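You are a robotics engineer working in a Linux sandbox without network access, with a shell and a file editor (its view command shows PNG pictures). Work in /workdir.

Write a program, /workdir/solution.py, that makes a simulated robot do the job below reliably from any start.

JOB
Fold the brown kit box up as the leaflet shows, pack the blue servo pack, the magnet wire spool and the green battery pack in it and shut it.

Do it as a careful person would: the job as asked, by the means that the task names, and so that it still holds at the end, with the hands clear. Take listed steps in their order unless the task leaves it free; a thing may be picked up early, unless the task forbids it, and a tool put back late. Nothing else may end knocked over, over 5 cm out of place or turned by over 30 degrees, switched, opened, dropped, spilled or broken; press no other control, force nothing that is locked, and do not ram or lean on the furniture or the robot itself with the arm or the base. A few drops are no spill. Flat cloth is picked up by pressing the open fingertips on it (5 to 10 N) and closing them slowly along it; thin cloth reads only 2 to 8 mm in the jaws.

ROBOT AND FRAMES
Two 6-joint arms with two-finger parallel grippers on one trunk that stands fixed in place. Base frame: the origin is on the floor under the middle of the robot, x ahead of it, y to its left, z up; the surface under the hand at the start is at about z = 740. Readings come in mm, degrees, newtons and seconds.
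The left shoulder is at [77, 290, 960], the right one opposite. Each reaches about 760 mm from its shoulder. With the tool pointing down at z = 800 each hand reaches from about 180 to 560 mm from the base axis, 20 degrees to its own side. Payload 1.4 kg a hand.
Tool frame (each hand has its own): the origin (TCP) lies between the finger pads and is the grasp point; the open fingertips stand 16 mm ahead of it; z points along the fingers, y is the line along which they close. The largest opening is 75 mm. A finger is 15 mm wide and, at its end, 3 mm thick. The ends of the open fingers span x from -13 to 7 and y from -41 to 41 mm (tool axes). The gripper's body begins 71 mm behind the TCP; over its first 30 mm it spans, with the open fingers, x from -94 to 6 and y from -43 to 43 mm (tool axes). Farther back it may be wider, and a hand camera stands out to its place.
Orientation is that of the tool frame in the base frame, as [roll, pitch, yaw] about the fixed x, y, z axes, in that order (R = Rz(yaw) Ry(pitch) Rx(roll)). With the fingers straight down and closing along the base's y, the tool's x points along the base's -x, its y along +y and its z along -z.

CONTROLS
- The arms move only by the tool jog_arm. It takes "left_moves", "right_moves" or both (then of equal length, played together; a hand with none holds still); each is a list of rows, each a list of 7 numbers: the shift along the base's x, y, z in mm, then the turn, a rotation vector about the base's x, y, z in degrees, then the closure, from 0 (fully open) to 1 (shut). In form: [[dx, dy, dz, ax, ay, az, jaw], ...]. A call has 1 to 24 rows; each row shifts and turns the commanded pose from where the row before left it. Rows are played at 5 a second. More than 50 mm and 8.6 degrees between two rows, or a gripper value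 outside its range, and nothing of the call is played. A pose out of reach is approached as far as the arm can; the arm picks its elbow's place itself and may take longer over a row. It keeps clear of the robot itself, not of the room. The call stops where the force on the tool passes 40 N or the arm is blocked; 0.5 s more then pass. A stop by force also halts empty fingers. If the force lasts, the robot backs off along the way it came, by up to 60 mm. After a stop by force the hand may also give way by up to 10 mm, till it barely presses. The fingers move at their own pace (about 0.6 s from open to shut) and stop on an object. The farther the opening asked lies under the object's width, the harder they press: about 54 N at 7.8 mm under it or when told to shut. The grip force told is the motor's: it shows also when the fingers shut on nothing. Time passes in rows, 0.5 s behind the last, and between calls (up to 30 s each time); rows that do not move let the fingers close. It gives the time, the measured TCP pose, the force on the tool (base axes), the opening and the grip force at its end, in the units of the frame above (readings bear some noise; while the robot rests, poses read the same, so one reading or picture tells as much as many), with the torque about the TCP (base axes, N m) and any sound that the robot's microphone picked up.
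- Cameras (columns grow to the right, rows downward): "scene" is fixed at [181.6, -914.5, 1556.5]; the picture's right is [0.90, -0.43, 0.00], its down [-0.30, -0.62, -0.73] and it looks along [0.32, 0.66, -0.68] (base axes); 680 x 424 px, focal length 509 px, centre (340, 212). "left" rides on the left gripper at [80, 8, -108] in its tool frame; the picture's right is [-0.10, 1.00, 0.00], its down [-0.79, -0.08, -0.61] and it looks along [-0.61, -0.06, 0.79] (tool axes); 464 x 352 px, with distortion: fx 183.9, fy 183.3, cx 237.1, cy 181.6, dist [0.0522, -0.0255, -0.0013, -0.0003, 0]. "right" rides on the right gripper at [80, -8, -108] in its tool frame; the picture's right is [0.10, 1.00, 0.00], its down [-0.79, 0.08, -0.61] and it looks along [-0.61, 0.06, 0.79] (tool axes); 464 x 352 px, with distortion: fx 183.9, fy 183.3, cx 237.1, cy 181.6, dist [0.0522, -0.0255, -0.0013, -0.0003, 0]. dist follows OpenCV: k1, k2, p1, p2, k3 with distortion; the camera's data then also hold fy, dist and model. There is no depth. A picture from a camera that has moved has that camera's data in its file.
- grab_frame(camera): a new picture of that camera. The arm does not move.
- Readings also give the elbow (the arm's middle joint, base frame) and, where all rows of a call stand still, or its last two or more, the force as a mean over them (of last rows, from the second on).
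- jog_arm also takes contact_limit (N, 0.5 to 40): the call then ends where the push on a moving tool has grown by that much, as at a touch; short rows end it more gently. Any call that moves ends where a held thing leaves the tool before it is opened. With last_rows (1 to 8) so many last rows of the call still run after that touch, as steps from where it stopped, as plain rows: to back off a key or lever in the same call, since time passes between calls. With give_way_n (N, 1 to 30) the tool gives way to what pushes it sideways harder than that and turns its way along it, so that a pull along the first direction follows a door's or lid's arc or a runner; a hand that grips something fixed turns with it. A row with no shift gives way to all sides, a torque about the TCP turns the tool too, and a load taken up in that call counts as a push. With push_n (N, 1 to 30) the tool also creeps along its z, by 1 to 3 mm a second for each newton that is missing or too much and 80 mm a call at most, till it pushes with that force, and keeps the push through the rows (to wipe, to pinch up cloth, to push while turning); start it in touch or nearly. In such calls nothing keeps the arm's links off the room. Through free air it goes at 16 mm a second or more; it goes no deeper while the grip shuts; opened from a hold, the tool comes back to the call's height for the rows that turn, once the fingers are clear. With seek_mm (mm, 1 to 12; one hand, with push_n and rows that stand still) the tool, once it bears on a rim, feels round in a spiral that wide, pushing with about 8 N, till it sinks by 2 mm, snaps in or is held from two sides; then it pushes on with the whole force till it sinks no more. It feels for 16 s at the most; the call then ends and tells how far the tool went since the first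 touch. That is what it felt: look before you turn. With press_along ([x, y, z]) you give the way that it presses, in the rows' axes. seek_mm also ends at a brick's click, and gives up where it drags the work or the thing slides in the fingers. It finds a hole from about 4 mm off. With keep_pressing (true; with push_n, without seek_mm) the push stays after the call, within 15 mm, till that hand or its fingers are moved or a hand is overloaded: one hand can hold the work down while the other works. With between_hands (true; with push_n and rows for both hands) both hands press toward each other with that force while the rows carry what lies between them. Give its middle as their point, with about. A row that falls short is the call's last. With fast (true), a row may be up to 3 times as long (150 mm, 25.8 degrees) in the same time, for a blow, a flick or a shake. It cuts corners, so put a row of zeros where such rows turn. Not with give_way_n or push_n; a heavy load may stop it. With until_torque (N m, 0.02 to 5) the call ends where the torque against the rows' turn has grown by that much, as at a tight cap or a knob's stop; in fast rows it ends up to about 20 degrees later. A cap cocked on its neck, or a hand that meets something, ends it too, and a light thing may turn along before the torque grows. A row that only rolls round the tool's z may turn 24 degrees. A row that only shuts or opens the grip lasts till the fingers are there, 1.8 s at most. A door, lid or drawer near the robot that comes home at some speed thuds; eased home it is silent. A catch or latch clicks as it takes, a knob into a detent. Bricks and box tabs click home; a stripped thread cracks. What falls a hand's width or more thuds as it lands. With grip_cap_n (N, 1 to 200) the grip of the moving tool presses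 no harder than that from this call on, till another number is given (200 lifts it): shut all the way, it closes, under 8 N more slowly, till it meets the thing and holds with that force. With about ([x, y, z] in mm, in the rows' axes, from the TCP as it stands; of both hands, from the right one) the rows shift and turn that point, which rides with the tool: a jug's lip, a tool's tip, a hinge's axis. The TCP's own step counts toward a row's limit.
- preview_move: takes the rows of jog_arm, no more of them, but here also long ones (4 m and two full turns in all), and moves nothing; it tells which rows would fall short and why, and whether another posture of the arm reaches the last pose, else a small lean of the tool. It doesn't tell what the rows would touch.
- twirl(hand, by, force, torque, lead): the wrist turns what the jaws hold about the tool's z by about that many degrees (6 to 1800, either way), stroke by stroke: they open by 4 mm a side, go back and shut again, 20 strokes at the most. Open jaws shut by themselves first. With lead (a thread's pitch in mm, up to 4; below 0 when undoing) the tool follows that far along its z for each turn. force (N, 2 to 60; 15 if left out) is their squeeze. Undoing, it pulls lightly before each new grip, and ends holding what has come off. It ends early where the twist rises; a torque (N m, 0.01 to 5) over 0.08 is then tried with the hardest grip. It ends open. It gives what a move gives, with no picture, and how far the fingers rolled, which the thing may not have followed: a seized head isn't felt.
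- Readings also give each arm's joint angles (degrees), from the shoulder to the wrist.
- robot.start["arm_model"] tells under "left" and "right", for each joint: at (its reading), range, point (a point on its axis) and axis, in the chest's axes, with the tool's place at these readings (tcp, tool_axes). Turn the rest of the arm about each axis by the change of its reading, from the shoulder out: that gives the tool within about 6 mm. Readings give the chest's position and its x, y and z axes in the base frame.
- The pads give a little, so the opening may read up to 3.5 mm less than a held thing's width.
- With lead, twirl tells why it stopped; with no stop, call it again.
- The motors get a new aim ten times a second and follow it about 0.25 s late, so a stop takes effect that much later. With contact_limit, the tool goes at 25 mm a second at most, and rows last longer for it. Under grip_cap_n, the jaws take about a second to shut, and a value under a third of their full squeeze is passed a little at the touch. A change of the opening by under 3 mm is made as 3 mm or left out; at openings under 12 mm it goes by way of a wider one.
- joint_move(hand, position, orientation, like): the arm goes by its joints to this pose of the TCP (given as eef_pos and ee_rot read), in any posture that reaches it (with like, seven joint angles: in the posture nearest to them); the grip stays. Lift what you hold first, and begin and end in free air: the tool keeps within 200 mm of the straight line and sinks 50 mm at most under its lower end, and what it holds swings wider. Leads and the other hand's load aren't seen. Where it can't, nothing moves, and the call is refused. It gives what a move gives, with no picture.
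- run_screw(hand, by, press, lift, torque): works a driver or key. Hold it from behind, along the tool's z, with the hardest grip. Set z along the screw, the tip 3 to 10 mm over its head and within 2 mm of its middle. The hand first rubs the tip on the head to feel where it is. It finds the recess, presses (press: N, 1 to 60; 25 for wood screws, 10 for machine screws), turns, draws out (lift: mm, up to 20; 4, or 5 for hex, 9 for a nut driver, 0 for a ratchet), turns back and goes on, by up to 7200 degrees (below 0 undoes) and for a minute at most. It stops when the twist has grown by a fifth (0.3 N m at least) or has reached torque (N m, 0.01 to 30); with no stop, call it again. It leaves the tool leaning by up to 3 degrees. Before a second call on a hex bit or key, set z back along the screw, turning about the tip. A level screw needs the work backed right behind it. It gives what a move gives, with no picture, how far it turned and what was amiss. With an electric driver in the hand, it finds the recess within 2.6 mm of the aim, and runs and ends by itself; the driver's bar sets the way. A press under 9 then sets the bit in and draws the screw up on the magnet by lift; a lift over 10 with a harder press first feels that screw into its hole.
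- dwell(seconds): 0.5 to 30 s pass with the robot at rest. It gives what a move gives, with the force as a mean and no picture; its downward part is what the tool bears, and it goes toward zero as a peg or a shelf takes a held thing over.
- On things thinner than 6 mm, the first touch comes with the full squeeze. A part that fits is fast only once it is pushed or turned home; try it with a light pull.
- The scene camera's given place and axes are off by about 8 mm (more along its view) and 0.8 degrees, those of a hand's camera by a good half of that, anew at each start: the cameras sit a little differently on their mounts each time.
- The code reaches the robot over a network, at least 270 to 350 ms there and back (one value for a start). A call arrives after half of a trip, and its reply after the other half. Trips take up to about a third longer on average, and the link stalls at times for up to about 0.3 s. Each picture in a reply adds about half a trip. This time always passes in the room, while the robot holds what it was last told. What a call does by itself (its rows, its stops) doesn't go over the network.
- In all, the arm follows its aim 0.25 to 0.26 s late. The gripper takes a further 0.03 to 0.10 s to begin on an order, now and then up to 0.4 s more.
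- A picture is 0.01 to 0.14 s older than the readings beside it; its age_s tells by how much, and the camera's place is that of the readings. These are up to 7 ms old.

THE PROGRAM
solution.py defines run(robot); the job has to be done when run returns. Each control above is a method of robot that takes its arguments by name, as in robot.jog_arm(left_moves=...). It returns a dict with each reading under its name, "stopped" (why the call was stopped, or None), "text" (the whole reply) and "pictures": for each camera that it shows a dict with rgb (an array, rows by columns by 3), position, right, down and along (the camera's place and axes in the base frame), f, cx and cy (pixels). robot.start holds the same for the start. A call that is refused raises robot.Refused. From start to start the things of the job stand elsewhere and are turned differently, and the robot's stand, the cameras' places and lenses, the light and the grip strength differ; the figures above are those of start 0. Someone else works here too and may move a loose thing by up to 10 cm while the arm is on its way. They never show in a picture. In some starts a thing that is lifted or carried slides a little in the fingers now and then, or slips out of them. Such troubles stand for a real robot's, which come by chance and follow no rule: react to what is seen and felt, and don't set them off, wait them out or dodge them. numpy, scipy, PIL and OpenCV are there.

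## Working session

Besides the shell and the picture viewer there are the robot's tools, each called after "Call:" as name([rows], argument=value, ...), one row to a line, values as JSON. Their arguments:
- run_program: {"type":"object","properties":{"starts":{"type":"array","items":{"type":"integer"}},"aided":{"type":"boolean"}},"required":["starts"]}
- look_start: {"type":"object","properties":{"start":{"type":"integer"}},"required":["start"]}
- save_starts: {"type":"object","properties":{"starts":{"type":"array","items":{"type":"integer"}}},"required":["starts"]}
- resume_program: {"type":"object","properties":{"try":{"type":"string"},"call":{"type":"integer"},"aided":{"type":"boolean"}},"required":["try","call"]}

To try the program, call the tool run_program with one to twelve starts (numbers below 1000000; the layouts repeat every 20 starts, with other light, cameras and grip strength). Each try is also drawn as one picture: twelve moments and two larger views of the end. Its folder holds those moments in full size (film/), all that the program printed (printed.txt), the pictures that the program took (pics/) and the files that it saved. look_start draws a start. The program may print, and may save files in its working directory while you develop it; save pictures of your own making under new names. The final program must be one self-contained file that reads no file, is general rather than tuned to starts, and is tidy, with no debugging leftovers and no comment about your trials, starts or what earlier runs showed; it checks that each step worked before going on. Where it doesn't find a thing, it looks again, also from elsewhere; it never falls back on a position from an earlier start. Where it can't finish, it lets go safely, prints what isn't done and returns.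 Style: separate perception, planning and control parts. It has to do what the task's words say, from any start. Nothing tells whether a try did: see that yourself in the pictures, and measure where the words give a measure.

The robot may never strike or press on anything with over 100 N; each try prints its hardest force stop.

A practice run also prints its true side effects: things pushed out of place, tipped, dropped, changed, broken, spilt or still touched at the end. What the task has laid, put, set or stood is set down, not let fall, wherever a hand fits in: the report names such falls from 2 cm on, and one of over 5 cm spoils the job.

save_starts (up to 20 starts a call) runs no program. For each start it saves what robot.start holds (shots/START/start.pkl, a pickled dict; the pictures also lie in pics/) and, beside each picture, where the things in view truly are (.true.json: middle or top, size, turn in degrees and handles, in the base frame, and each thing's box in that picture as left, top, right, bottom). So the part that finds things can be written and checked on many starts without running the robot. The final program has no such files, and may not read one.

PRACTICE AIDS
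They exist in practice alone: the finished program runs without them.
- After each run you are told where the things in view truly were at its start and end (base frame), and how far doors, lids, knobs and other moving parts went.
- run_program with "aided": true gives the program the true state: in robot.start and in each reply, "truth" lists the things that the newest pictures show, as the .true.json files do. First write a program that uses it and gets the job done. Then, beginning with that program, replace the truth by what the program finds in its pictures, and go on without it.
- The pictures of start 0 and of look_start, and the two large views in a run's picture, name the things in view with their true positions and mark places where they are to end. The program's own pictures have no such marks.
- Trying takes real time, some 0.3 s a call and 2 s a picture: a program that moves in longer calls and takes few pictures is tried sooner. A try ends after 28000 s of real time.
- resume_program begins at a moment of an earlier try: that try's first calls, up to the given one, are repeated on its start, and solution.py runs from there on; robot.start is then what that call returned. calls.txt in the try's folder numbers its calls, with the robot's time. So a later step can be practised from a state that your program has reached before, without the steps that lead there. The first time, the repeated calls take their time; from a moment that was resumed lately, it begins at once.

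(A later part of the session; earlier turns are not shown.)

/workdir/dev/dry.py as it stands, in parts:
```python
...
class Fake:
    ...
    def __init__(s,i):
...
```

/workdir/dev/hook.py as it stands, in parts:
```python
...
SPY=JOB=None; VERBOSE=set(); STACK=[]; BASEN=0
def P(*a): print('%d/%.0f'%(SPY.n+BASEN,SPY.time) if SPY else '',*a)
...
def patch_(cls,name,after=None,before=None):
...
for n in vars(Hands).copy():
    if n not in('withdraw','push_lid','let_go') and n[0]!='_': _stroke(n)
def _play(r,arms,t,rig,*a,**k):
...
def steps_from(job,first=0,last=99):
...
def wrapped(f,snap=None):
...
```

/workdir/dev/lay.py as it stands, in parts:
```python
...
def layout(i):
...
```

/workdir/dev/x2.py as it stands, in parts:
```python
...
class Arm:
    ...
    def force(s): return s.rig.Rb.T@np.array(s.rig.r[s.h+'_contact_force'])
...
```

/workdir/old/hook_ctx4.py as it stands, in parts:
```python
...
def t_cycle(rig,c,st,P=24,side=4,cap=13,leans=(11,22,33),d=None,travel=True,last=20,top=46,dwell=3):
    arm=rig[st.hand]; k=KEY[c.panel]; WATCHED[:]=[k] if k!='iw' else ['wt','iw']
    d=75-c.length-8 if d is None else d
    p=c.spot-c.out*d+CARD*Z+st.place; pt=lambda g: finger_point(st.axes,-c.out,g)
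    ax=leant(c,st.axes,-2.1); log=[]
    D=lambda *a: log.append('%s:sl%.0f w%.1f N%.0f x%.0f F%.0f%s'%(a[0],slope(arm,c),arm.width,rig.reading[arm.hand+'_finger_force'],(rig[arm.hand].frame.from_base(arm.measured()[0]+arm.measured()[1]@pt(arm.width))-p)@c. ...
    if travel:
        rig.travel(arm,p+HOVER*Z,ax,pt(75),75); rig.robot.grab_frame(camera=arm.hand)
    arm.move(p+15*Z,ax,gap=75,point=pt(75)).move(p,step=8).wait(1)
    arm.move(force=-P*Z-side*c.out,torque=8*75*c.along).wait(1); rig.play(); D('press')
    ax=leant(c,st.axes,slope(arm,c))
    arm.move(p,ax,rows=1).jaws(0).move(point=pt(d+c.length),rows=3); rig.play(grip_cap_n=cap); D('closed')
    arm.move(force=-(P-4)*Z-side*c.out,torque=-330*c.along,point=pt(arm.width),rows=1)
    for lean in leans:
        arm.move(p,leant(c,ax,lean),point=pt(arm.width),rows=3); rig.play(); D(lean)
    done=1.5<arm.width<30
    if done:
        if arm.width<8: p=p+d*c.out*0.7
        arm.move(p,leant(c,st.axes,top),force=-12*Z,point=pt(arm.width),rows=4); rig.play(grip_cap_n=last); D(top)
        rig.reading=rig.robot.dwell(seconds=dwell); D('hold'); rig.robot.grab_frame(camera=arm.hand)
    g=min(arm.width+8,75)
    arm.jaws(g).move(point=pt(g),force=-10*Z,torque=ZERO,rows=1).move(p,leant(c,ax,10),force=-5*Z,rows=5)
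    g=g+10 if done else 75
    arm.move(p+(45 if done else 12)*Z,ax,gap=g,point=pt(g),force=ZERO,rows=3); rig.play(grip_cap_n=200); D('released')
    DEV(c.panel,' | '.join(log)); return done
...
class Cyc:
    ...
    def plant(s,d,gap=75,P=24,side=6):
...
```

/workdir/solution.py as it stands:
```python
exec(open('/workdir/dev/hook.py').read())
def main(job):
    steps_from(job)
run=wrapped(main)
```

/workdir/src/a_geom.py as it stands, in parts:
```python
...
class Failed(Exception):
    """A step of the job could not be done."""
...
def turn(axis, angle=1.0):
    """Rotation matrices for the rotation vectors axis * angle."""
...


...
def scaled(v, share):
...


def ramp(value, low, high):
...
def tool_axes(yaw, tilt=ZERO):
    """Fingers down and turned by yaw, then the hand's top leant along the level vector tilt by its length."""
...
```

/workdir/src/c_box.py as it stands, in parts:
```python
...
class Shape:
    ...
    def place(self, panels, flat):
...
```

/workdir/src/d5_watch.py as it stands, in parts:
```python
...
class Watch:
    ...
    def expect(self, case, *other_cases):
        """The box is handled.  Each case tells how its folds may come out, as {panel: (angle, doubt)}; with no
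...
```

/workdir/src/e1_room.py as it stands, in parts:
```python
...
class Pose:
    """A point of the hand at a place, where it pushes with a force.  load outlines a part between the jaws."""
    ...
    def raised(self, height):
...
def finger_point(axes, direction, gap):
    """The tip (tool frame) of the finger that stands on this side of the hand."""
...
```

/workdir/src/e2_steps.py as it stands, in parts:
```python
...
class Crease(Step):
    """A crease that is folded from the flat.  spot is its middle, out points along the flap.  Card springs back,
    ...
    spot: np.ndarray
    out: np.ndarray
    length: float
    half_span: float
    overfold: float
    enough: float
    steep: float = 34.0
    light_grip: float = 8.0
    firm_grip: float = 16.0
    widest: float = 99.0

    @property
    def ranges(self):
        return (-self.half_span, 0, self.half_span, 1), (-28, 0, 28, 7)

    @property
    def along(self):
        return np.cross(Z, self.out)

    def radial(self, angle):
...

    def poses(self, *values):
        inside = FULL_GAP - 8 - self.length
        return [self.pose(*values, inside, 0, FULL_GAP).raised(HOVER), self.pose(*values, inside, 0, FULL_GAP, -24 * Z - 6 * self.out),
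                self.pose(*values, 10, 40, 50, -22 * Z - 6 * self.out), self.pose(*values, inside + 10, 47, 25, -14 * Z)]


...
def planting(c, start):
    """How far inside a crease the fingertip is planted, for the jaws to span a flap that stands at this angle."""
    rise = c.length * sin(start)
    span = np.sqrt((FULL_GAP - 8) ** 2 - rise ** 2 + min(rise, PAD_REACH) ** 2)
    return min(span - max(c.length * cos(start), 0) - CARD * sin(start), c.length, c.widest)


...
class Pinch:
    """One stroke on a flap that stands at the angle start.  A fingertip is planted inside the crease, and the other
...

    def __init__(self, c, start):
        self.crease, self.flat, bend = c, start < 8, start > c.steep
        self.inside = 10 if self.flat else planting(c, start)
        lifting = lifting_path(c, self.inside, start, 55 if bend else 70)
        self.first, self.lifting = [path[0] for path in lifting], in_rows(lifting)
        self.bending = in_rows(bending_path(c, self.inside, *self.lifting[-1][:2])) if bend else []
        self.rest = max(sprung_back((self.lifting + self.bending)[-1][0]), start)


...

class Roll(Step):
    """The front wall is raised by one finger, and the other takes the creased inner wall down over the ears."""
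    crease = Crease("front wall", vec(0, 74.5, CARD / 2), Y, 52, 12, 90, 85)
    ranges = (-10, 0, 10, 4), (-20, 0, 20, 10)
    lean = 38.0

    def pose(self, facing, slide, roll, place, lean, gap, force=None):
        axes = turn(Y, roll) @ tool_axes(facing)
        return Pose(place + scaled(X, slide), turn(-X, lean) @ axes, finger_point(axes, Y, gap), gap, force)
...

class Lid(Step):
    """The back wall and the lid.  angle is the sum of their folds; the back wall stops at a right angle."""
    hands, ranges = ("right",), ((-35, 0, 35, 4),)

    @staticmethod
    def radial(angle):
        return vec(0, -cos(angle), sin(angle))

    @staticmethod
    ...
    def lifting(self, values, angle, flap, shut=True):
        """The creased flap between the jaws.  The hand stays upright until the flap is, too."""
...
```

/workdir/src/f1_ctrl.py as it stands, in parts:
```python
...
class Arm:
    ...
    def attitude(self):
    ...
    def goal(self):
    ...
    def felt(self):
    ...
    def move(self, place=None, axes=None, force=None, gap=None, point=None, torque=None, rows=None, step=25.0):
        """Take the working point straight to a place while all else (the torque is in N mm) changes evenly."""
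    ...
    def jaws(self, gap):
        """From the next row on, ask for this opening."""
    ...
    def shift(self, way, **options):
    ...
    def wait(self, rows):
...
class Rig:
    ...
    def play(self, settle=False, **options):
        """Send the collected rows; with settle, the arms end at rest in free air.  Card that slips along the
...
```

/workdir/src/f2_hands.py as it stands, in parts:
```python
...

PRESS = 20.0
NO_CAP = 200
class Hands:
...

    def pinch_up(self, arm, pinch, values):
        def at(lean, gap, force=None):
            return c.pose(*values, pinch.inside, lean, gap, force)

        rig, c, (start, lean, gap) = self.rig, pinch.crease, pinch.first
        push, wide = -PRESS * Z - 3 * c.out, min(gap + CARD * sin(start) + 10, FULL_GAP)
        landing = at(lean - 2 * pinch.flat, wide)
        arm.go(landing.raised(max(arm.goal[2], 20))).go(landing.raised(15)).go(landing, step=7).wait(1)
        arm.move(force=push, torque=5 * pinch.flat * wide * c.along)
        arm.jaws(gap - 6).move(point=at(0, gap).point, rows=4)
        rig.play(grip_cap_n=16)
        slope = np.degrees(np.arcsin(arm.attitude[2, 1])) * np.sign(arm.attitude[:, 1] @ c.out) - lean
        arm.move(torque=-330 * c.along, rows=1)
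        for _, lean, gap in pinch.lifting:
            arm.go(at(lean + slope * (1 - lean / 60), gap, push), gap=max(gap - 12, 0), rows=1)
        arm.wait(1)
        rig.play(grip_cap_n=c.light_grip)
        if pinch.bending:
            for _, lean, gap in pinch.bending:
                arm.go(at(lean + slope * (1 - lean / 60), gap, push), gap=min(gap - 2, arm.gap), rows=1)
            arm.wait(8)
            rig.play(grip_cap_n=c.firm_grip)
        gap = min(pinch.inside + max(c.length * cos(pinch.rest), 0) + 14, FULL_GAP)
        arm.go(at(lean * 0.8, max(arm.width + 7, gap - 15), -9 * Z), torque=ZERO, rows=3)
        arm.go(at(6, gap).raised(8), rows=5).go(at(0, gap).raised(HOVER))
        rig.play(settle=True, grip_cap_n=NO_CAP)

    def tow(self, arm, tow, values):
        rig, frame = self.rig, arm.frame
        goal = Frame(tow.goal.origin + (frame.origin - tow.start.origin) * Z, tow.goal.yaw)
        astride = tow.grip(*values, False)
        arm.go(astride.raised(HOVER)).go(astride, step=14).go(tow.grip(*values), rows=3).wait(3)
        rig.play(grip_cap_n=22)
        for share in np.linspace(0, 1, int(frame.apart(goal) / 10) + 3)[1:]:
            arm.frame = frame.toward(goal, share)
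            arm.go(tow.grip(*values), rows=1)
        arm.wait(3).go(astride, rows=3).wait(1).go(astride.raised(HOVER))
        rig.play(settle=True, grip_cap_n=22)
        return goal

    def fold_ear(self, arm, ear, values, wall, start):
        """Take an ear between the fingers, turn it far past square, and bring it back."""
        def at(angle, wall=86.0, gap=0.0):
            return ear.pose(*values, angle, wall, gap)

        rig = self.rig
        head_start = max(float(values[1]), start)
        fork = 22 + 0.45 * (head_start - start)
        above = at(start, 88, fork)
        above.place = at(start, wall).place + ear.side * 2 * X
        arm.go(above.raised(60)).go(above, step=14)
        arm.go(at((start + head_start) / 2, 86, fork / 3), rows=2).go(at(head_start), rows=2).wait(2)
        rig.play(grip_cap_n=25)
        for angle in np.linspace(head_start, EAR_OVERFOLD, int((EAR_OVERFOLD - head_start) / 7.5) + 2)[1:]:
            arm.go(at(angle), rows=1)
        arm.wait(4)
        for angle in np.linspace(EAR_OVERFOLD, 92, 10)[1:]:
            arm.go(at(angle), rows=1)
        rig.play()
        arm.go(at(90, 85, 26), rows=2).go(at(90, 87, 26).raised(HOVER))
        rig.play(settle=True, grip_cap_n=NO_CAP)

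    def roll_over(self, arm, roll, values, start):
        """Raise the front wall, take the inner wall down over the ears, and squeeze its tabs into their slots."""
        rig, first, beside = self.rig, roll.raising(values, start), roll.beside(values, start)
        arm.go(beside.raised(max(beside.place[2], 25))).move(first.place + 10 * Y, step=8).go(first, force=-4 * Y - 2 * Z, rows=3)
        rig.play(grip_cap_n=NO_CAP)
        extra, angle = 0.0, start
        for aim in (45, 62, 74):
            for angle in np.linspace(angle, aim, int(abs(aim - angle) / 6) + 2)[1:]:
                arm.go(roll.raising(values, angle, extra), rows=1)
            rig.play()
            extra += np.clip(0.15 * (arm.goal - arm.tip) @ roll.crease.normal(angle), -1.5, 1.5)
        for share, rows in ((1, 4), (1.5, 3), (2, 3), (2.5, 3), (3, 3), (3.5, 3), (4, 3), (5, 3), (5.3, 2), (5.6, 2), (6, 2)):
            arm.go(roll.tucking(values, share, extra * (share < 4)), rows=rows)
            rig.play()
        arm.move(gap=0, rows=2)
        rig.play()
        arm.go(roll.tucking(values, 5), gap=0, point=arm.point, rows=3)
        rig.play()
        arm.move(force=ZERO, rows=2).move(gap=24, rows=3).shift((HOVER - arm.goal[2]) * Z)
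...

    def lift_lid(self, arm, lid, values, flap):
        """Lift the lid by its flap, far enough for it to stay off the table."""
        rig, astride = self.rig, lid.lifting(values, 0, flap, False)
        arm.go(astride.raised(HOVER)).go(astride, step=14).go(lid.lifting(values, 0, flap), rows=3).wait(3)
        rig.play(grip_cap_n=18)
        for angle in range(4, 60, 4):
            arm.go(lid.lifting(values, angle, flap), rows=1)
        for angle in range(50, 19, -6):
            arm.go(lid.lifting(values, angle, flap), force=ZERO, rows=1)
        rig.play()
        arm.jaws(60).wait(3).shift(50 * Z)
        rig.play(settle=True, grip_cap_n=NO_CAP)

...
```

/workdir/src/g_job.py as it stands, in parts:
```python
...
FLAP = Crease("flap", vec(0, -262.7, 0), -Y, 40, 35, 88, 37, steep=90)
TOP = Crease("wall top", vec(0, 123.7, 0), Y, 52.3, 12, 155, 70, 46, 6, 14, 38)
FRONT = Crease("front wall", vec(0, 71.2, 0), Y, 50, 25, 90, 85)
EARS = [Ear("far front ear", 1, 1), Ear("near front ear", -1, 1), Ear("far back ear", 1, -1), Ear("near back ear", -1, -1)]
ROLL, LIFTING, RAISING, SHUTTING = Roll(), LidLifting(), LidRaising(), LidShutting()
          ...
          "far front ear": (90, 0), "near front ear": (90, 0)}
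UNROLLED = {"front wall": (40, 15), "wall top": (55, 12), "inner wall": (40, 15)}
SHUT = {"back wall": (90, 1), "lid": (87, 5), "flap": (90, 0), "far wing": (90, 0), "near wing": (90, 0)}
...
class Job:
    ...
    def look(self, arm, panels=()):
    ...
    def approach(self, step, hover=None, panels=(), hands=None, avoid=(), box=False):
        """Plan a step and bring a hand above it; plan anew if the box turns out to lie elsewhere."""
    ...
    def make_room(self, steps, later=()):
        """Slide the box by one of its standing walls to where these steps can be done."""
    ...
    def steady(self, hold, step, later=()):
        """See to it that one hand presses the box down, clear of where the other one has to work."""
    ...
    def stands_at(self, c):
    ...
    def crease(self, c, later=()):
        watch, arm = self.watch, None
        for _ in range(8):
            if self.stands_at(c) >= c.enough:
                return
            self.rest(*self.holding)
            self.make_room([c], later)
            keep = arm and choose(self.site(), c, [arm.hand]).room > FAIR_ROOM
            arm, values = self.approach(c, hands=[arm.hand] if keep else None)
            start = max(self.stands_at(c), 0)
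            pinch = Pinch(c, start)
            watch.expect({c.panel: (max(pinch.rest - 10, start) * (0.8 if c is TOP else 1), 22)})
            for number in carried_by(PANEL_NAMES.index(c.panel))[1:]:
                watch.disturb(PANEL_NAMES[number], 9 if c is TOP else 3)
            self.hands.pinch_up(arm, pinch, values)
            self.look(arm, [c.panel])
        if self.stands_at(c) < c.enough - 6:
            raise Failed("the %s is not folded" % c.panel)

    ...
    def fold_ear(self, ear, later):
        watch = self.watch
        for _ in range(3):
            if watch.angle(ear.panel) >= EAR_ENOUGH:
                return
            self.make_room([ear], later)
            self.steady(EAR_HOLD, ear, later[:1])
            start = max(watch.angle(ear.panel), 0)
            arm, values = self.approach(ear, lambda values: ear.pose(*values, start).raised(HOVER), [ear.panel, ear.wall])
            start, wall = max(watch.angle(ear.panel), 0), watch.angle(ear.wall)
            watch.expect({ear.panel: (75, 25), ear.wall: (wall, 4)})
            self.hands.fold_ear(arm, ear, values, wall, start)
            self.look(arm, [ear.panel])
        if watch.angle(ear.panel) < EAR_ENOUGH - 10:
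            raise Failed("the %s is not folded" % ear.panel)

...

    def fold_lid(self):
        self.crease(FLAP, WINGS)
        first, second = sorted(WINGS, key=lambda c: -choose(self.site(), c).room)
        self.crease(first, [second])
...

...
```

```bash
cd /workdir && python dev/rp.py 061 18 142 330 fw,wt,iw | grep -E "jog.*tip\[ *-?[0-9]+ +[0-9]+ +-?[0-3]?[0-9]\]" | cut -c1-140 | tail -42
```

```text
151 jog_ l n14 tip[ -7 122 20] z[ 4 6 -7] y[0 7 7] w46 F[-0 7 22] (385,-103,-11) wt=1 fw=0 iw=-1  
164 jog_ l n14 tip[-15 136 -2] z[ 4 -0 -9] y[ 0 10 -0] w59 F[-3 5 23] (381,-98,-10) iw=-1 wt=1 fw=-0  
165 jog_ l n14 tip[-14 127 16] z[ 4 6 -6] y[0 7 7] w45 F[-2 3 18] (379,-101,-11) wt=8 iw=-0 fw=-0  
178 jog_ l n14 tip[-14 134 -1] z[ 4 -0 -9] y[ 0 10 0] w62 F[-3 5 24] (379,-99,-10) iw=-0 wt=8 fw=-0  
179 jog_ l n14 tip[-10 131 23] z[ 4 7 -7] y[-0 7 7] w46 F[ 3 4 22] (372,-104,-14) iw=3 wt=9 fw=1  
192 jog_ l n14 tip[-15 134 -0] z[ 4 -0 -9] y[ 0 10 0] w61 F[-2 5 23] (370,-103,-13) iw=4 wt=9 fw=-0  
193 jog_ l n14 tip[-10 134 29] z[ 3 7 -7] y[-0 7 7] w46 F[ 2 -2 5] (366,-106,-15) iw=4 wt=11 fw=0  stopped in row 14 (left hand): the held t
194 jog_ l n2 tip[-11 130 23] z[ 4 7 -7] y[-0 7 7] w45 F[ 1 6 23] (366,-106,-15) iw=4 wt=11 fw=0  
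207 jog_ l n14 tip[-12 131 -1] z[ 4 -0 -9] y[ 0 10 -0] w66 F[-3 5 25] (363,-106,-14) iw=5 wt=11 fw=-0  
208 jog_ l n14 tip[ -9 128 18] z[ 3 7 -7] y[-1 7 7] w46 F[ 0 5 21] (351,-112,-20) iw=29 wt=36 fw=-0  
221 jog_ l n14 tip[-11 128 -0] z[ 3 -0 -9] y[ 0 10 -0] w65 F[-2 5 23] (350,-111,-20) iw=11 wt=13 fw=-0  
222 jog_ l n14 tip[ -9 129 22] z[ 4 7 -6] y[0 7 7] w45 F[ 0 -2 3] (349,-113,-20) iw=43 wt=33 fw=-0  stopped in row 14 (left hand): the held 
223 jog_ l n2 tip[-11 126 18] z[ 4 7 -6] y[0 7 7] w44 F[-2 5 18] (349,-113,-20) iw=43 wt=33 fw=-0  
234 jog_ l n14 tip[-12 123 -1] z[ 3 -0 -9] y[ 0 10 -0] w60 F[-3 3 23] (349,-113,-20) iw=24 wt=17 fw=-0  
235 jog_ l n14 tip[-11 105 13] z[ 4 6 -7] y[0 7 7] w36 F[-3 3 20] (349,-113,-20) iw=54 fw=-0 wt=60  
244 jog_ l n15 tip[-16 116  4] z[ 3 1 -9] y[ 0 10 1] w59 F[-3 4 23] (348,-111,-20) iw=30 wt=32 fw=0  
245 jog_ l n7 tip[-15 105  9] z[ 3 4 -9] y[0 9 4] w42 F[-3 2 20] (348,-111,-20) iw=45 wt=54 fw=0  
246 jog_ l n19 tip[-15 93  6] z[ 4 6 -7] y[0 7 7] w13 F[-2 2 19] (348,-111,-20) iw=64 fw=-0 wt=93  
259 jog_ l n10 tip[-0 88 24] z[ 0 -6 -8] y[-0 8 -6] w75 F[-3 1 1] (352,-106,-20) iw=33 wt=49 fw=0  
260 jog_ l n8 tip[ 1 75 30] z[ 0 -6 -8] y[-0 8 -6] w75 F[ 0 8 -3] (352,-106,-20) iw=33 fw=11 wt=50  
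286 jog_ l n3 tip[-4 51 33] z[-0 -4 -9] y[ 0 9 -4] w52 F[-5 6 0] (353,-105,-20) iw=70 wt=27 fw=60  
287 jog_ l n3 tip[-3 53 29] z[ -0 -3 -10] y[ 0 10 -3] w49 F[-4 4 3] (352,-105,-20) iw=90 fw=63 wt=12  
288 jog_ l n3 tip[-4 48 27] z[ -0 -2 -10] y[ 0 10 -2] w48 F[-5 5 4] (353,-105,-20) iw=97 fw=73 wt=5  
289 jog_ l n3 tip[-4 44 24] z[ -0  0 -10] y[ 0 10 0] w48 F[-6 5 4] (353,-105,-20) iw=97 fw=82 wt=4  
290 jog_ l n3 tip[-3 45 24] z[ -0  0 -10] y[ 0 10 0] w48 F[ 7 -2 9] (353,-105,-20) iw=97 fw=82 wt=4  
291 jog_ l n3 tip[-3 45 24] z[ -0  0 -10] y[ 0 10 0] w48 F[3 0 7] (353,-105,-20) iw=98 fw=82 wt=4  
292 jog_ l n3 tip[-3 45 24] z[ -0  0 -10] y[ 0 10 0] w48 F[-0 1 8] (353,-105,-20) iw=98 fw=82 wt=4  
293 jog_ l n2 tip[-3 48 25] z[ 0 -1 -10] y[ 0 10 -1] w48 F[ 8 -2 4] (353,-105,-20) iw=98 fw=76 wt=6  
294 jog_ l n2 tip[-2 52 25] z[ 0 -1 -10] y[ 0 10 -1] w48 F[ 6 -2 3] (353,-105,-20) iw=98 fw=73 wt=7  
295 jog_ l n2 tip[-1 55 25] z[ 0 -2 -10] y[ 0 10 -2] w48 F[ 4 -2 4] (353,-105,-20) iw=98 fw=68 wt=8  
296 jog_ l n2 tip[-1 55 26] z[ 0 -2 -10] y[ 0 10 -2] w48 F[ 4 -2 2] (353,-105,-20) iw=98 fw=68 wt=8  
297 jog_ l n3 tip[-2 49 23] z[ 0 -0 -10] y[ 0 10 -0] w48 F[-6 5 4] (354,-105,-20) iw=98 fw=76 wt=8  
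309 jog_ l n3 tip[-6 51 36] z[ -0 -2 -10] y[ 0 10 -2] w44 F[-5 4 5] (358,-101,-21) iw=116 wt=2 fw=75  
310 jog_ l n3 tip[-6 50 33] z[ -0 -0 -10] y[ 0 10 -0] w44 F[-5 4 7] (358,-101,-21) iw=118 wt=5 fw=78  
311 jog_ l n3 tip[-5 51 33] z[ -0 -0 -10] y[ 0 10 -0] w44 F[ 1 0 10] (357,-101,-21) iw=118 wt=5 fw=79  
312 jog_ l n3 tip[-5 49 33] z[ -0 -0 -10] y[ 0 10 -0] w44 F[ 3 1 11] (357,-101,-21) iw=118 wt=6 fw=79  
313 jog_ l n3 tip[-5 50 33] z[ -0 -0 -10] y[ 0 10 -0] w44 F[ 5 -1 13] (357,-101,-21) iw=119 wt=5 fw=79  
314 jog_ l n2 tip[-4 51 34] z[ 0 -1 -10] y[ 0 10 -1] w44 F[ 4 -2 6] (357,-101,-21) iw=120 wt=4 fw=78  
315 jog_ l n2 tip[-4 52 35] z[ 0 -1 -10] y[ 0 10 -1] w43 F[ 5 -2 7] (357,-101,-21) iw=120 wt=1 fw=77  
316 jog_ l n2 tip[-3 53 36] z[ 0 -2 -10] y[ 0 10 -2] w43 F[ 4 -3 6] (357,-101,-21) iw=121 wt=-2 fw=76  
317 jog_ l n2 tip[-3 53 36] z[ 0 -2 -10] y[ 0 10 -2] w43 F[ 5 -2 6] (357,-101,-21) iw=121 wt=-2 fw=75  
318 jog_ l n3 tip[-6 49 32] z[ -0 -0 -10] y[ 0 10 -0] w42 F[-7 4 6] (358,-101,-21) iw=124 wt=1 fw=81  
```

View /workdir/view/leaf.png

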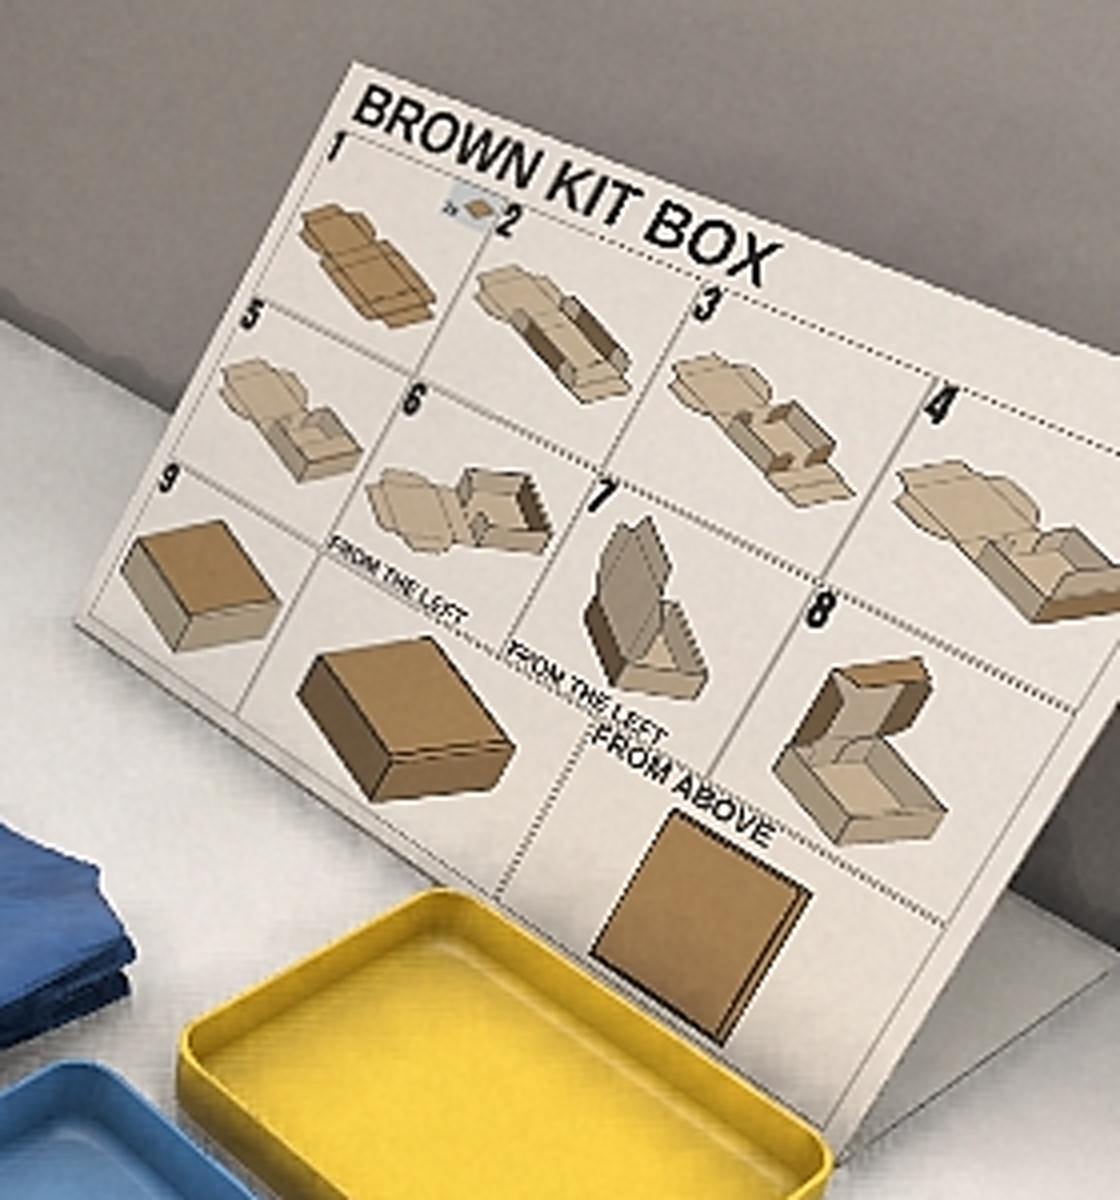

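```bash
cd /workdir && mkdir -p old/src10 && cp src/* old/src10/ && python - <<'E'
import re
def sub(path, old, new):
    s=open(path).read(); assert s.count(old)==1,(path,old,s.count(old)); open(path,'w').write(s.replace(old,new))
def between(path, a, b, new):
    s=open(path).read(); i=s.index(a); j=s.index(b,i); open(path,'w').write(s[:i]+new+s[j:])
open('/workdir/dev/ed.py','w').write('''def sub(path, old, new):
    path='/workdir/src/'+path+'.py'; s=open(path).read(); assert s.count(old)==1,(path,old,s.count(old)); open(path,'w').write(s.replace(old,new))
def between(path, a, b, new):
    path='/workdir/src/'+path+'.py'; s=open(path).read(); i=s.index(a); j=s.index(b,i) if b else len(s); open(path,'w').write(s[:i]+new+s[j:])
''')
E
python - <<'E'
exec(open('/workdir/dev/ed.py').read())
# pinch
sub('e2_steps','''    def __init__(self, c, start):
        self.crease, self.flat, bend = c, start < 8, start > c.steep
        self.inside = 10 if self.flat else planting(c, start)
''','''    def __init__(self, c, start, inside=None):
        self.crease, self.flat, bend = c, start < 8, start > c.steep
        self.inside = inside or (12 if self.flat else planting(c, start))
''')
sub('e2_steps','    firm_grip: float = 16.0\n    widest: float = 99.0\n','    firm_grip: float = 16.0\n')
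sub('e2_steps','c.length, c.widest)','c.length)')
between('f2_hands','    def pinch_up(','    def tow(','''    def plant(self, arm, pinch, values):
        """Set the inner fingertip down, and again with an allowance if it comes to stand too far off its spot; on a
        flat flap, the outer one is set on the table.  Gives how far inside the crease it is aimed and stands."""
        c, (start, lean, gap), aim = pinch.crease, pinch.first, pinch.inside
        wide = min(gap + CARD * sin(start) + 10, FULL_GAP)
        for attempt in range(3):
            landing = c.pose(*values, aim, lean - 2 * pinch.flat, wide)
            arm.go(landing.raised(max(arm.goal[2], 12))).go(landing.raised(12)).go(landing, step=6).wait(1)
            arm.move(force=-PRESS * Z, torque=6 * pinch.flat * wide * c.along, rows=3)
            self.rig.play(grip_cap_n=16)
            inside = (c.spot - arm.tip) @ c.out
            if abs(inside - pinch.inside) < 4.5 or attempt == 2:
                return aim, float(np.clip(inside, pinch.inside - 6, pinch.inside + 6))
            aim += np.clip(0.8 * (pinch.inside - inside), -12, 12)
            arm.move(force=ZERO, torque=ZERO, rows=2)

    def pinch_up(self, arm, pinch, values):
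        def at(lean, gap, force=None):
            return c.pose(*values, aim, lean + slope * (1 - lean / 60), gap, force)

        rig, c = self.rig, pinch.crease
        aim, inside = self.plant(arm, pinch, values)
        pinch, push = Pinch(c, pinch.first[0], inside), -PRESS * Z - 2 * c.out
        _, lean, gap = pinch.first
        slope = np.degrees(np.arcsin(arm.attitude[2, 1])) * np.sign(arm.attitude[:, 1] @ c.out) - lean
        arm.move(axes=at(lean, gap).axes, force=push, torque=3 * pinch.flat * gap * c.along, rows=1)
        arm.jaws(gap - 6).move(point=at(lean, gap).point, rows=4)
        rig.play()
        arm.move(torque=-330 * c.along, rows=1)
        for _, lean, gap in pinch.lifting:
            arm.go(at(lean, gap, push), gap=max(gap - 12, 0), rows=1)
        arm.wait(1)
        rig.play(grip_cap_n=c.light_grip)
        if pinch.bending:
            for _, lean, gap in pinch.bending:
                arm.go(at(lean, gap, push - 4 * Z), gap=min(gap - 2, arm.gap), rows=1)
            arm.wait(8)
            rig.play(grip_cap_n=c.firm_grip)
        gap = min(inside + max(c.length * cos(pinch.rest), 0) + 14, FULL_GAP)
        arm.go(at(lean * 0.8, max(arm.width + 7, gap - 15), -9 * Z), torque=ZERO, rows=3)
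        arm.go(at(6, gap).raised(8), rows=5).go(at(0, gap).raised(HOVER))
        rig.play(settle=True, grip_cap_n=NO_CAP)

''')
sub('f2_hands','PRESS = 20.0','PRESS = 15.0')
# ears
sub('e2_steps','''    def poses(self, *values):
        return [self.pose(*values, 0).raised(HOVER)] + [self.pose''','''    def astride(self, facing, head_start, start, wall=86.0):
        """The open fingers on both sides of an ear that stands at the angle start."""
        pose = self.pose(facing, head_start, start, 88, 32 + 0.45 * np.max(head_start - start, initial=0))
        pose.place = self.pose(facing, head_start, start, wall).place + self.side * 2 * X
        return pose

    def poses(self, *values):
        return [self.astride(*values, 0).raised(HOVER)] + [self.pose''')
between('f2_hands','    def fold_ear(','    def lift_lid(','''    def fold_ear(self, arm, ear, values, wall, start):
        """Take an ear between the fingers, turn it far past square, and bring it back.  Tells whether it stayed
        between them."""
        def at(angle, wall=86.0, gap=0.0):
            return ear.pose(*values, angle, wall, gap)

        rig, astride, angle = self.rig, ear.astride(*values, start, wall), max(float(values[1]), start)
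        arm.go(astride.raised(60)).go(astride, step=14)
        arm.go(at((start + angle) / 2, 86, astride.gap / 3), rows=2).go(at(angle), rows=2).wait(3)
        rig.play(grip_cap_n=25)
        if arm.width > CARD / 3:
            for angle in np.linspace(angle, EAR_OVERFOLD, int((EAR_OVERFOLD - angle) / 7.5) + 2)[1:]:
                arm.go(at(angle), rows=1)
            arm.wait(4)
            for angle in np.linspace(EAR_OVERFOLD, 90, 10)[1:]:
                arm.go(at(angle), rows=1)
            rig.play()
        held = arm.width > CARD / 3
        arm.go(at(angle, 85, 26), rows=2).wait(1).go(at(angle, 87, 26).raised(HOVER))
        rig.play(settle=True, grip_cap_n=NO_CAP)
        return held

    def follow(self, arm, poses, **options):
        """Pass through poses against springy card, adding to their force what it takes to keep up with them."""
        extra = ZERO
        for pose in poses:
            arm.go(pose, force=pose.push + extra, rows=2)
            self.rig.play(**options)
            extra = np.clip(extra + 0.09 * (pose.place - arm.tip) * vec(0, 1, 1), -3.5, 3.5)

    def roll_over(self, arm, roll, values, wall, curl):
        """Carry the inner wall up and over the ears, and squeeze its tabs into their slots."""
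        rig, beside = self.rig, roll.beside(values, wall, curl)
        arm.go(beside.raised(beside.place[2] + 20)).go(beside, step=8)
        self.follow(arm, roll.path(values, wall, curl), grip_cap_n=20)
        arm.jaws(0).wait(3)
        rig.play(grip_cap_n=NO_CAP)
        arm.move(force=ZERO, rows=2).move(gap=24, point=arm.point, rows=3).shift((HOVER - arm.goal[2]) * Z)
        rig.play(settle=True)

''')
between('e2_steps','class Roll(Step):','class Lid(Step):','''def radial(angle, way):
    """Along a panel that stands at an angle and points this way (1 or -1) along y when it lies flat."""
    return vec(0, way * cos(angle), sin(angle))


class Roll(Step):
    """The inner finger gets under the inner wall's raised edge, carries it up and over the ears and presses it
    down against them, while the outer finger backs the front wall.  wall is the front wall's angle, and curl the sum
    of the two folds at its top."""
    ranges = (-10, 0, 10, 4), (-20, 0, 20, 10)
    # wall, curl, the hand's lean, its opening, and its force inward and downward
    course = vec((0, 0, 42, 0, 2, -1), (20, 24, 42, 0, 2.5, -1), (45, 35, 42, 12, 3, -0.5), (65, 50, 42, 36, 3, 1.5),
                 (80, 62, 42, 44, 3.5, 3), (90, 72, 40, 45, 4, 4.5), (90, 92, 29, 43, 4.5, 5.5), (90, 120, 11, 36, 4.5, 6),
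                 (90, 150, 0, 25, 4, 4), (90, 180, 0, 10, 3, 2))

    def pose(self, values, wall, curl, lean, gap, inward=0.0, downward=0.0):
        facing, slide, roll = values
        axes = turn(Y, roll) @ tool_axes(facing)
        edge = vec(0, 74.5, CARD / 2) + 49.2 * radial(wall, 1) + 6.6 * radial(wall + curl / 2, 1) + 45.7 * radial(wall + curl, 1)
        tip = edge - 16 * radial(max(wall + curl, 110 - lean), 1) - CARD / 2 * radial(wall + curl + 90, 1)
        tip += 3 * (1 - ramp(wall + curl, 110, 200)) * radial(-lean, 1)
        return Pose(tip + scaled(X, slide), turn(-X, lean) @ axes, finger_point(axes, -Y, gap), gap, -inward * Y - downward * Z)

    def beside(self, values, wall, curl):
        pose = self.pose(values, wall, curl, 42, 0)
        return Pose(pose.place + 22 * radial(max(wall + curl - 90, 0), 1), pose.axes, pose.point)

    def path(self, values, wall, curl):
        """From walls that rest at these angles, in even steps."""
        ahead = self.course[self.course[:, 0] > wall + 8]
        course = np.vstack([(wall, curl, 42, 0, 1, 0), np.maximum(ahead, (0, curl, 0, 0, -9, -9))])
        way = course[:, 0] + 0.8 * course[:, 1]
        steps = np.linspace(way[0], way[-1], int((way[-1] - way[0]) / 10) + 2)
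        return [self.pose(values, *[np.interp(step, way, column) for column in course.T]) for step in steps]

    def poses(self, *values):
        beside = self.beside(values, 0, 24)
        return [beside.raised(HOVER), beside] + [self.pose(values, *row) for row in self.course[[2, 5, 8]]]


''')
# job
sub('g_job','TOP = Crease("wall top", vec(0, 123.7, 0), Y, 52.3, 12, 155, 70, 46, 6, 14, 38)','TOP = Crease("wall top", vec(0, 123.7, 0), Y, 52.3, 30, 70, 19, steep=90, light_grip=6)')
sub('g_job','EARS = [Ear("far front ear", 1, 1), Ear("near front ear", -1, 1), Ear("far back ear", 1, -1), Ear("near back ear", -1, -1)]',
 'EARS = [Ear("far back ear", 1, -1), Ear("near back ear", -1, -1), Ear("far front ear", 1, 1), Ear("near front ear", -1, 1)]')
sub('g_job','''UNROLLED = {"front wall": (40, 15), "wall top": (55, 12), "inner wall": (40, 15)}''','''UNROLLED = {"front wall": (40, 12), "wall top": (35, 12), "inner wall": (35, 15)}''')
sub('g_job','''            self.look(arm, [c.panel])
        if self.stands_at(c)''','''            self.look(arm, [c.panel] * (c is not TOP))
        if self.stands_at(c)''')
between('g_job','            arm, values = self.approach(ear,','    def fold_lid(','''            arm, values = self.approach(ear, lambda values: ear.astride(*values, start).raised(HOVER), [ear.panel, ear.wall])
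            start, wall = max(watch.angle(ear.panel), 0), watch.angle(ear.wall)
            watch.expect({ear.panel: (start, 6), ear.wall: (wall - 4, 9)}, {ear.panel: (60, 18), ear.wall: (wall, 5)})
            if self.hands.fold_ear(arm, ear, values, wall, start):
                watch.expect({ear.panel: (85, 6), ear.wall: (wall, 4)})
            self.look(arm, [ear.panel])
        if watch.angle(ear.panel) < EAR_ENOUGH - 10:
            raise Failed("the %s is not folded" % ear.panel)

    def fold_ears(self):
        """The inner wall's edge is raised off the table while the front ears are not yet in the hand's way."""
        for number, ear in enumerate(EARS):
            if ear is EARS[2] and self.watch.angle(ear.panel) < 30:
                self.crease(TOP, EARS[2:])
            self.fold_ear(ear, EARS[number + 1:])

    def roll_over(self):
        watch, walls = self.watch, ["front wall", "wall top", "inner wall"]
        for _ in range(4):
            if sum(map(watch.angle, walls)) > 260:
                return
            self.make_room([ROLL])
            self.steady(ROLL_HOLD, ROLL)
            arm, values = self.approach(ROLL, panels=walls[:1])
            wall, curl = max(watch.angle("front wall"), 0), self.stands_at(TOP)
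            watch.expect({name: (watch.angle(name), 5) for name in walls}, UNROLLED, ROLLED)
            self.hands.roll_over(arm, ROLL, values, wall, curl)
            self.look(arm, walls[:1])
        raise Failed("the front wall's tabs are not in their slots")

''')
E
sed -i "s/if n not in('withdraw','push_lid','let_go')/if n not in('withdraw','push_lid','let_go','plant','follow')/" dev/hook.py
cat >> dev/hook.py <<'E'
patch_(Hands,'plant',lambda r,n,t,h,arm,p,v:P('  plant want %.0f aim %.0f got %.0f n%d F%s'%(p.inside,*r,SPY.n-n,arm.felt.round(0))),lambda *a:SPY.n)
E
cat dev/dry.py
```

```text
"""dry run of solution.py on an ideal fake robot with a crude renderer: catches exceptions, and shows the plans"""
import sys,pickle,os,numpy as np
sys.path.insert(0,'/workdir/dev')
from lay import layout
G={}; exec(open('/workdir/solution.py').read(),G); globals().update({k:v for k,v in G.items() if k[0]!='_'})
class Fake:
    class Refused(Exception): pass
    def __init__(s,i):
        s.start=pickle.load(open(f'/workdir/shots/{i}/start.pkl','rb')); s.r={k:v for k,v in s.start.items() if k not in('arm_model','pictures')}; s.r['stopped']=None; s.r['time_s']=0
    def jog_arm(s,left_moves=None,right_moves=None,**kw):
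        for h,m in (('left',left_moves),('right',right_moves)):
            for row in m or []:
                assert np.isfinite(row).all() and norm(row[:3])<=50 and norm(row[3:6])<=8.6 and 0<=row[6]<=1
                p,a=read_pose(s.r,h); s.r[h+'_eef_pos']=list(p+row[:3]); s.r[h+'_ee_rot']=list(Rotation.from_matrix(turn(row[3:6])@a).as_euler('xyz',degrees=True)); s.r[h+'_gripper_width']=max(75*(1-row[6]),WIDTH[0])
        s.r['time_s']+=.2*len(left_moves or right_moves)+.9
        return dict(s.r)
    def joint_move(s,hand,position,orientation): s.r[hand+'_eef_pos']=position; s.r[hand+'_ee_rot']=orientation; return dict(s.r)
    def grab_frame(s,camera): s.r['time_s']+=.6; return dict(pictures={camera:s.start['pictures'][camera]})
    def dwell(s,seconds): return dict(s.r)
WIDTH=[0]
def fake_survey(w,scene,pictures):
    T=layout(I); b=T['brown kit box']; w.frame=Frame(vec(*b['centre'][:2],740),wrap(b['yaw']+180))
    w.places={p:Frame(vec(*T[p.name]['centre'][:2],740),T[p.name].get('yaw',0)) for p in PARTS}
    rx,ry=RED[I]; x,y=CELLS[...,0],CELLS[...,1]
    w.clutter=[Slab((x<rx-155)|(np.hypot(x-rx,y-ry)<100)|(np.hypot(x-rx-258,y-ry-13)<105)|((y<ry-657)&(x>rx-62)),CLUTTER_HEIGHT)]
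    for h in HANDS: w.latest[h]=pictures[h][0].tint(Palette.learn(pictures[h]))
    return True
def fake_see(w,hand):
    if w.other_cases: w.angles,w.doubts=w.folds(w.other_cases[0]); w.other_cases=[]
    for k in np.flatnonzero(w.doubts>KNOWN): w.angles[k]+=FIX.get(PANEL_NAMES[k],0)*(w.angles[k]>20)
    w.doubts=np.minimum(w.doubts,2); w.drift=2; return w.frame
FIX={'far side':3,'near side':3,'far wing':3,'near wing':3,'wall top':10,**{e.panel:12 for e in EARS}}
RED={0:(295,352),1:(295,301),2:(345,402),3:(295,352),4:(295,301),5:(345,352),6:(345,301),7:(295,301),8:(295,402),9:(395,401),10:(395,302),11:(345,402),12:(295,402),13:(395,402),14:(295,452),15:(345,352),16:(345,452),17:(345,402),18:(295,251),19:(345,452)}
Watch.survey=fake_survey; Watch.see_box=fake_see; Watch.see_parts=lambda w,h,ps:{p:w.place_of(p) for p in ps}
_pu=Hands.pick_up
def pu(h,arm,part,pose,span):
    WIDTH[0]=span; r=_pu(h,arm,part,pose,span); WIDTH[0]=0; return r
Hands.pick_up=pu
os.makedirs('/tmp/dry',exist_ok=True); so=sys.stdout
for I in eval(sys.argv[1]) if sys.argv[1:] else [15]:
    os.makedirs('/tmp/dry/%d'%I,exist_ok=True); os.chdir('/tmp/dry/%d'%I); G['run'](Fake(I)); sys.stdout=so
    L=open('out.txt').read().splitlines(); print(I,' | '.join(l.split(' ',1)[1] for l in L if any(k in l for k in('station','ABORT','STOP','end ','PICK')) or (' room ' in l and float(l.split(' room ')[1].split()[0])<8))+'  t='+L[-1].split()[0])
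    if any('CRASH' in l for l in L): print('\n'.join(L[-14:]))
```

```bash
cd /workdir && sed -i 's/w.folds(w.other_cases\[0\])/w.folds(w.other_cases[-1])/; s/^WIDTH=\[0\]/WIDTH=[2]/; s/WIDTH\[0\]=0; return r/WIDTH[0]=2; return r/; s/\*\*{e.panel:12 for e in EARS}/**{e.panel:1 for e in EARS}/; s/.wall top.:10,/"wall top":10,/' dev/dry.py && cat > /tmp/r.py <<'E'
import glob
exec(''.join(open(f).read() for f in sorted(glob.glob('/workdir/src/*.py'))))
np.set_printoptions(precision=0,suppress=True)
v=(0,np.asarray(0.),np.asarray(0.))
print(ROLL.beside(v,0,24).place)
for p in ROLL.path(v,0,24):
    outer=p.place+p.gap*p.axes[:,1]*np.sign(p.axes[1,1]); print(p.place[1:],outer[1:],'%.0f'%p.gap,p.force[1:].round(1))
for s in (0,10,16,24):
    p=Pinch(TOP,s); print(s,p.inside,np.round(p.first),np.round(p.lifting[-1]),p.rest)
E
python /tmp/r.py; python dev/dry.py "[15]"
```

```text
[  0. 191.   3.]
[169.   3.] [169.   3.] 0 [-1. -0.]
[164.  20.] [164.  20.] 0 [-2.  0.]
[157.  35.] [157.  35.] 0 [-2.  1.]
[148.  47.] [150.  45.] 3 [-3.  1.]
[137.  58.] [142.  53.] 7 [-3.  1.]
[126.  66.] [134.  59.] 10 [-3.  1.]
[116.  71.] [128.  61.] 16 [-3.  0.]
[106.  75.] [123.  60.] 23 [-3. -0.]
[95. 77.] [117.  57.] 30 [-3. -1.]
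[84. 78.] [111.  54.] 37 [-3. -2.]
[73. 77.] [103.  51.] 40 [-3. -2.]
[63. 75.] [95. 46.] 43 [-3. -3.]
[53. 71.] [87. 42.] 44 [-4. -4.]
[45. 66.] [79. 37.] 45 [-4. -4.]
[42. 60.] [78. 36.] 44 [-4. -5.]
[40. 54.] [78. 34.] 42 [-4. -6.]
[40. 47.] [78. 34.] 39 [-4. -6.]
[42. 41.] [78. 33.] 36 [-4. -6.]
[45. 35.] [77. 31.] 32 [-4. -5.]
[49. 30.] [77. 28.] 27 [-4. -4.]
[55. 25.] [77. 25.] 22 [-4. -4.]
[60. 23.] [76. 23.] 16 [-3. -3.]
[67. 21.] [77. 21.] 10 [-3. -2.]
0 12 [ 0.  0. 64.] [54. 45. 60.] 24.599999999999998
10 15.025704437760812 [10.  0. 67.] [67. 45. 59.] 32.4
16 15.981792441720028 [16.  0. 66.] [70. 41. 58.] 34.199999999999996
24 18.12338362898732 [24.  0. 66.] [70. 33. 57.] 34.199999999999996
15 station (370,62,1) -> (368,54,-11) -4>24 3s | station (368,54,-11) -> (373,11,-14) -8>24 1s | station (373,11,-14) -> (421,52,-19) -3>23 2s | station (421,52,-19) -> (292,-4,5) -60>8 1s | PICK_UP blue servo pack l [0, 0] -10 6 4 1 -0 -0 room 6 44 | SET_DOWN  l [0, 0] -10 6 4 1 -0 -0 room 6 | PICK_UP magnet wire spool r [0, 0] 31 1 2 1 -1 14 room 18 48 | PICK_UP green battery pack r [180, 0] 16 1 1 -0 2 3 room 10 32 | station (292,-4,5) -> (331,-74,5) 8>24 0s | end  cpu 32  t=324/915
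```

```bash
cd /workdir && cat > solution.py <<'E'
exec(open('/workdir/dev/hook.py').read())
VERBOSE={'roll_over','shut_lid'}
def main(job):
    steps_from(job)
run=wrapped(main)
E
```

```text
(no output)
```

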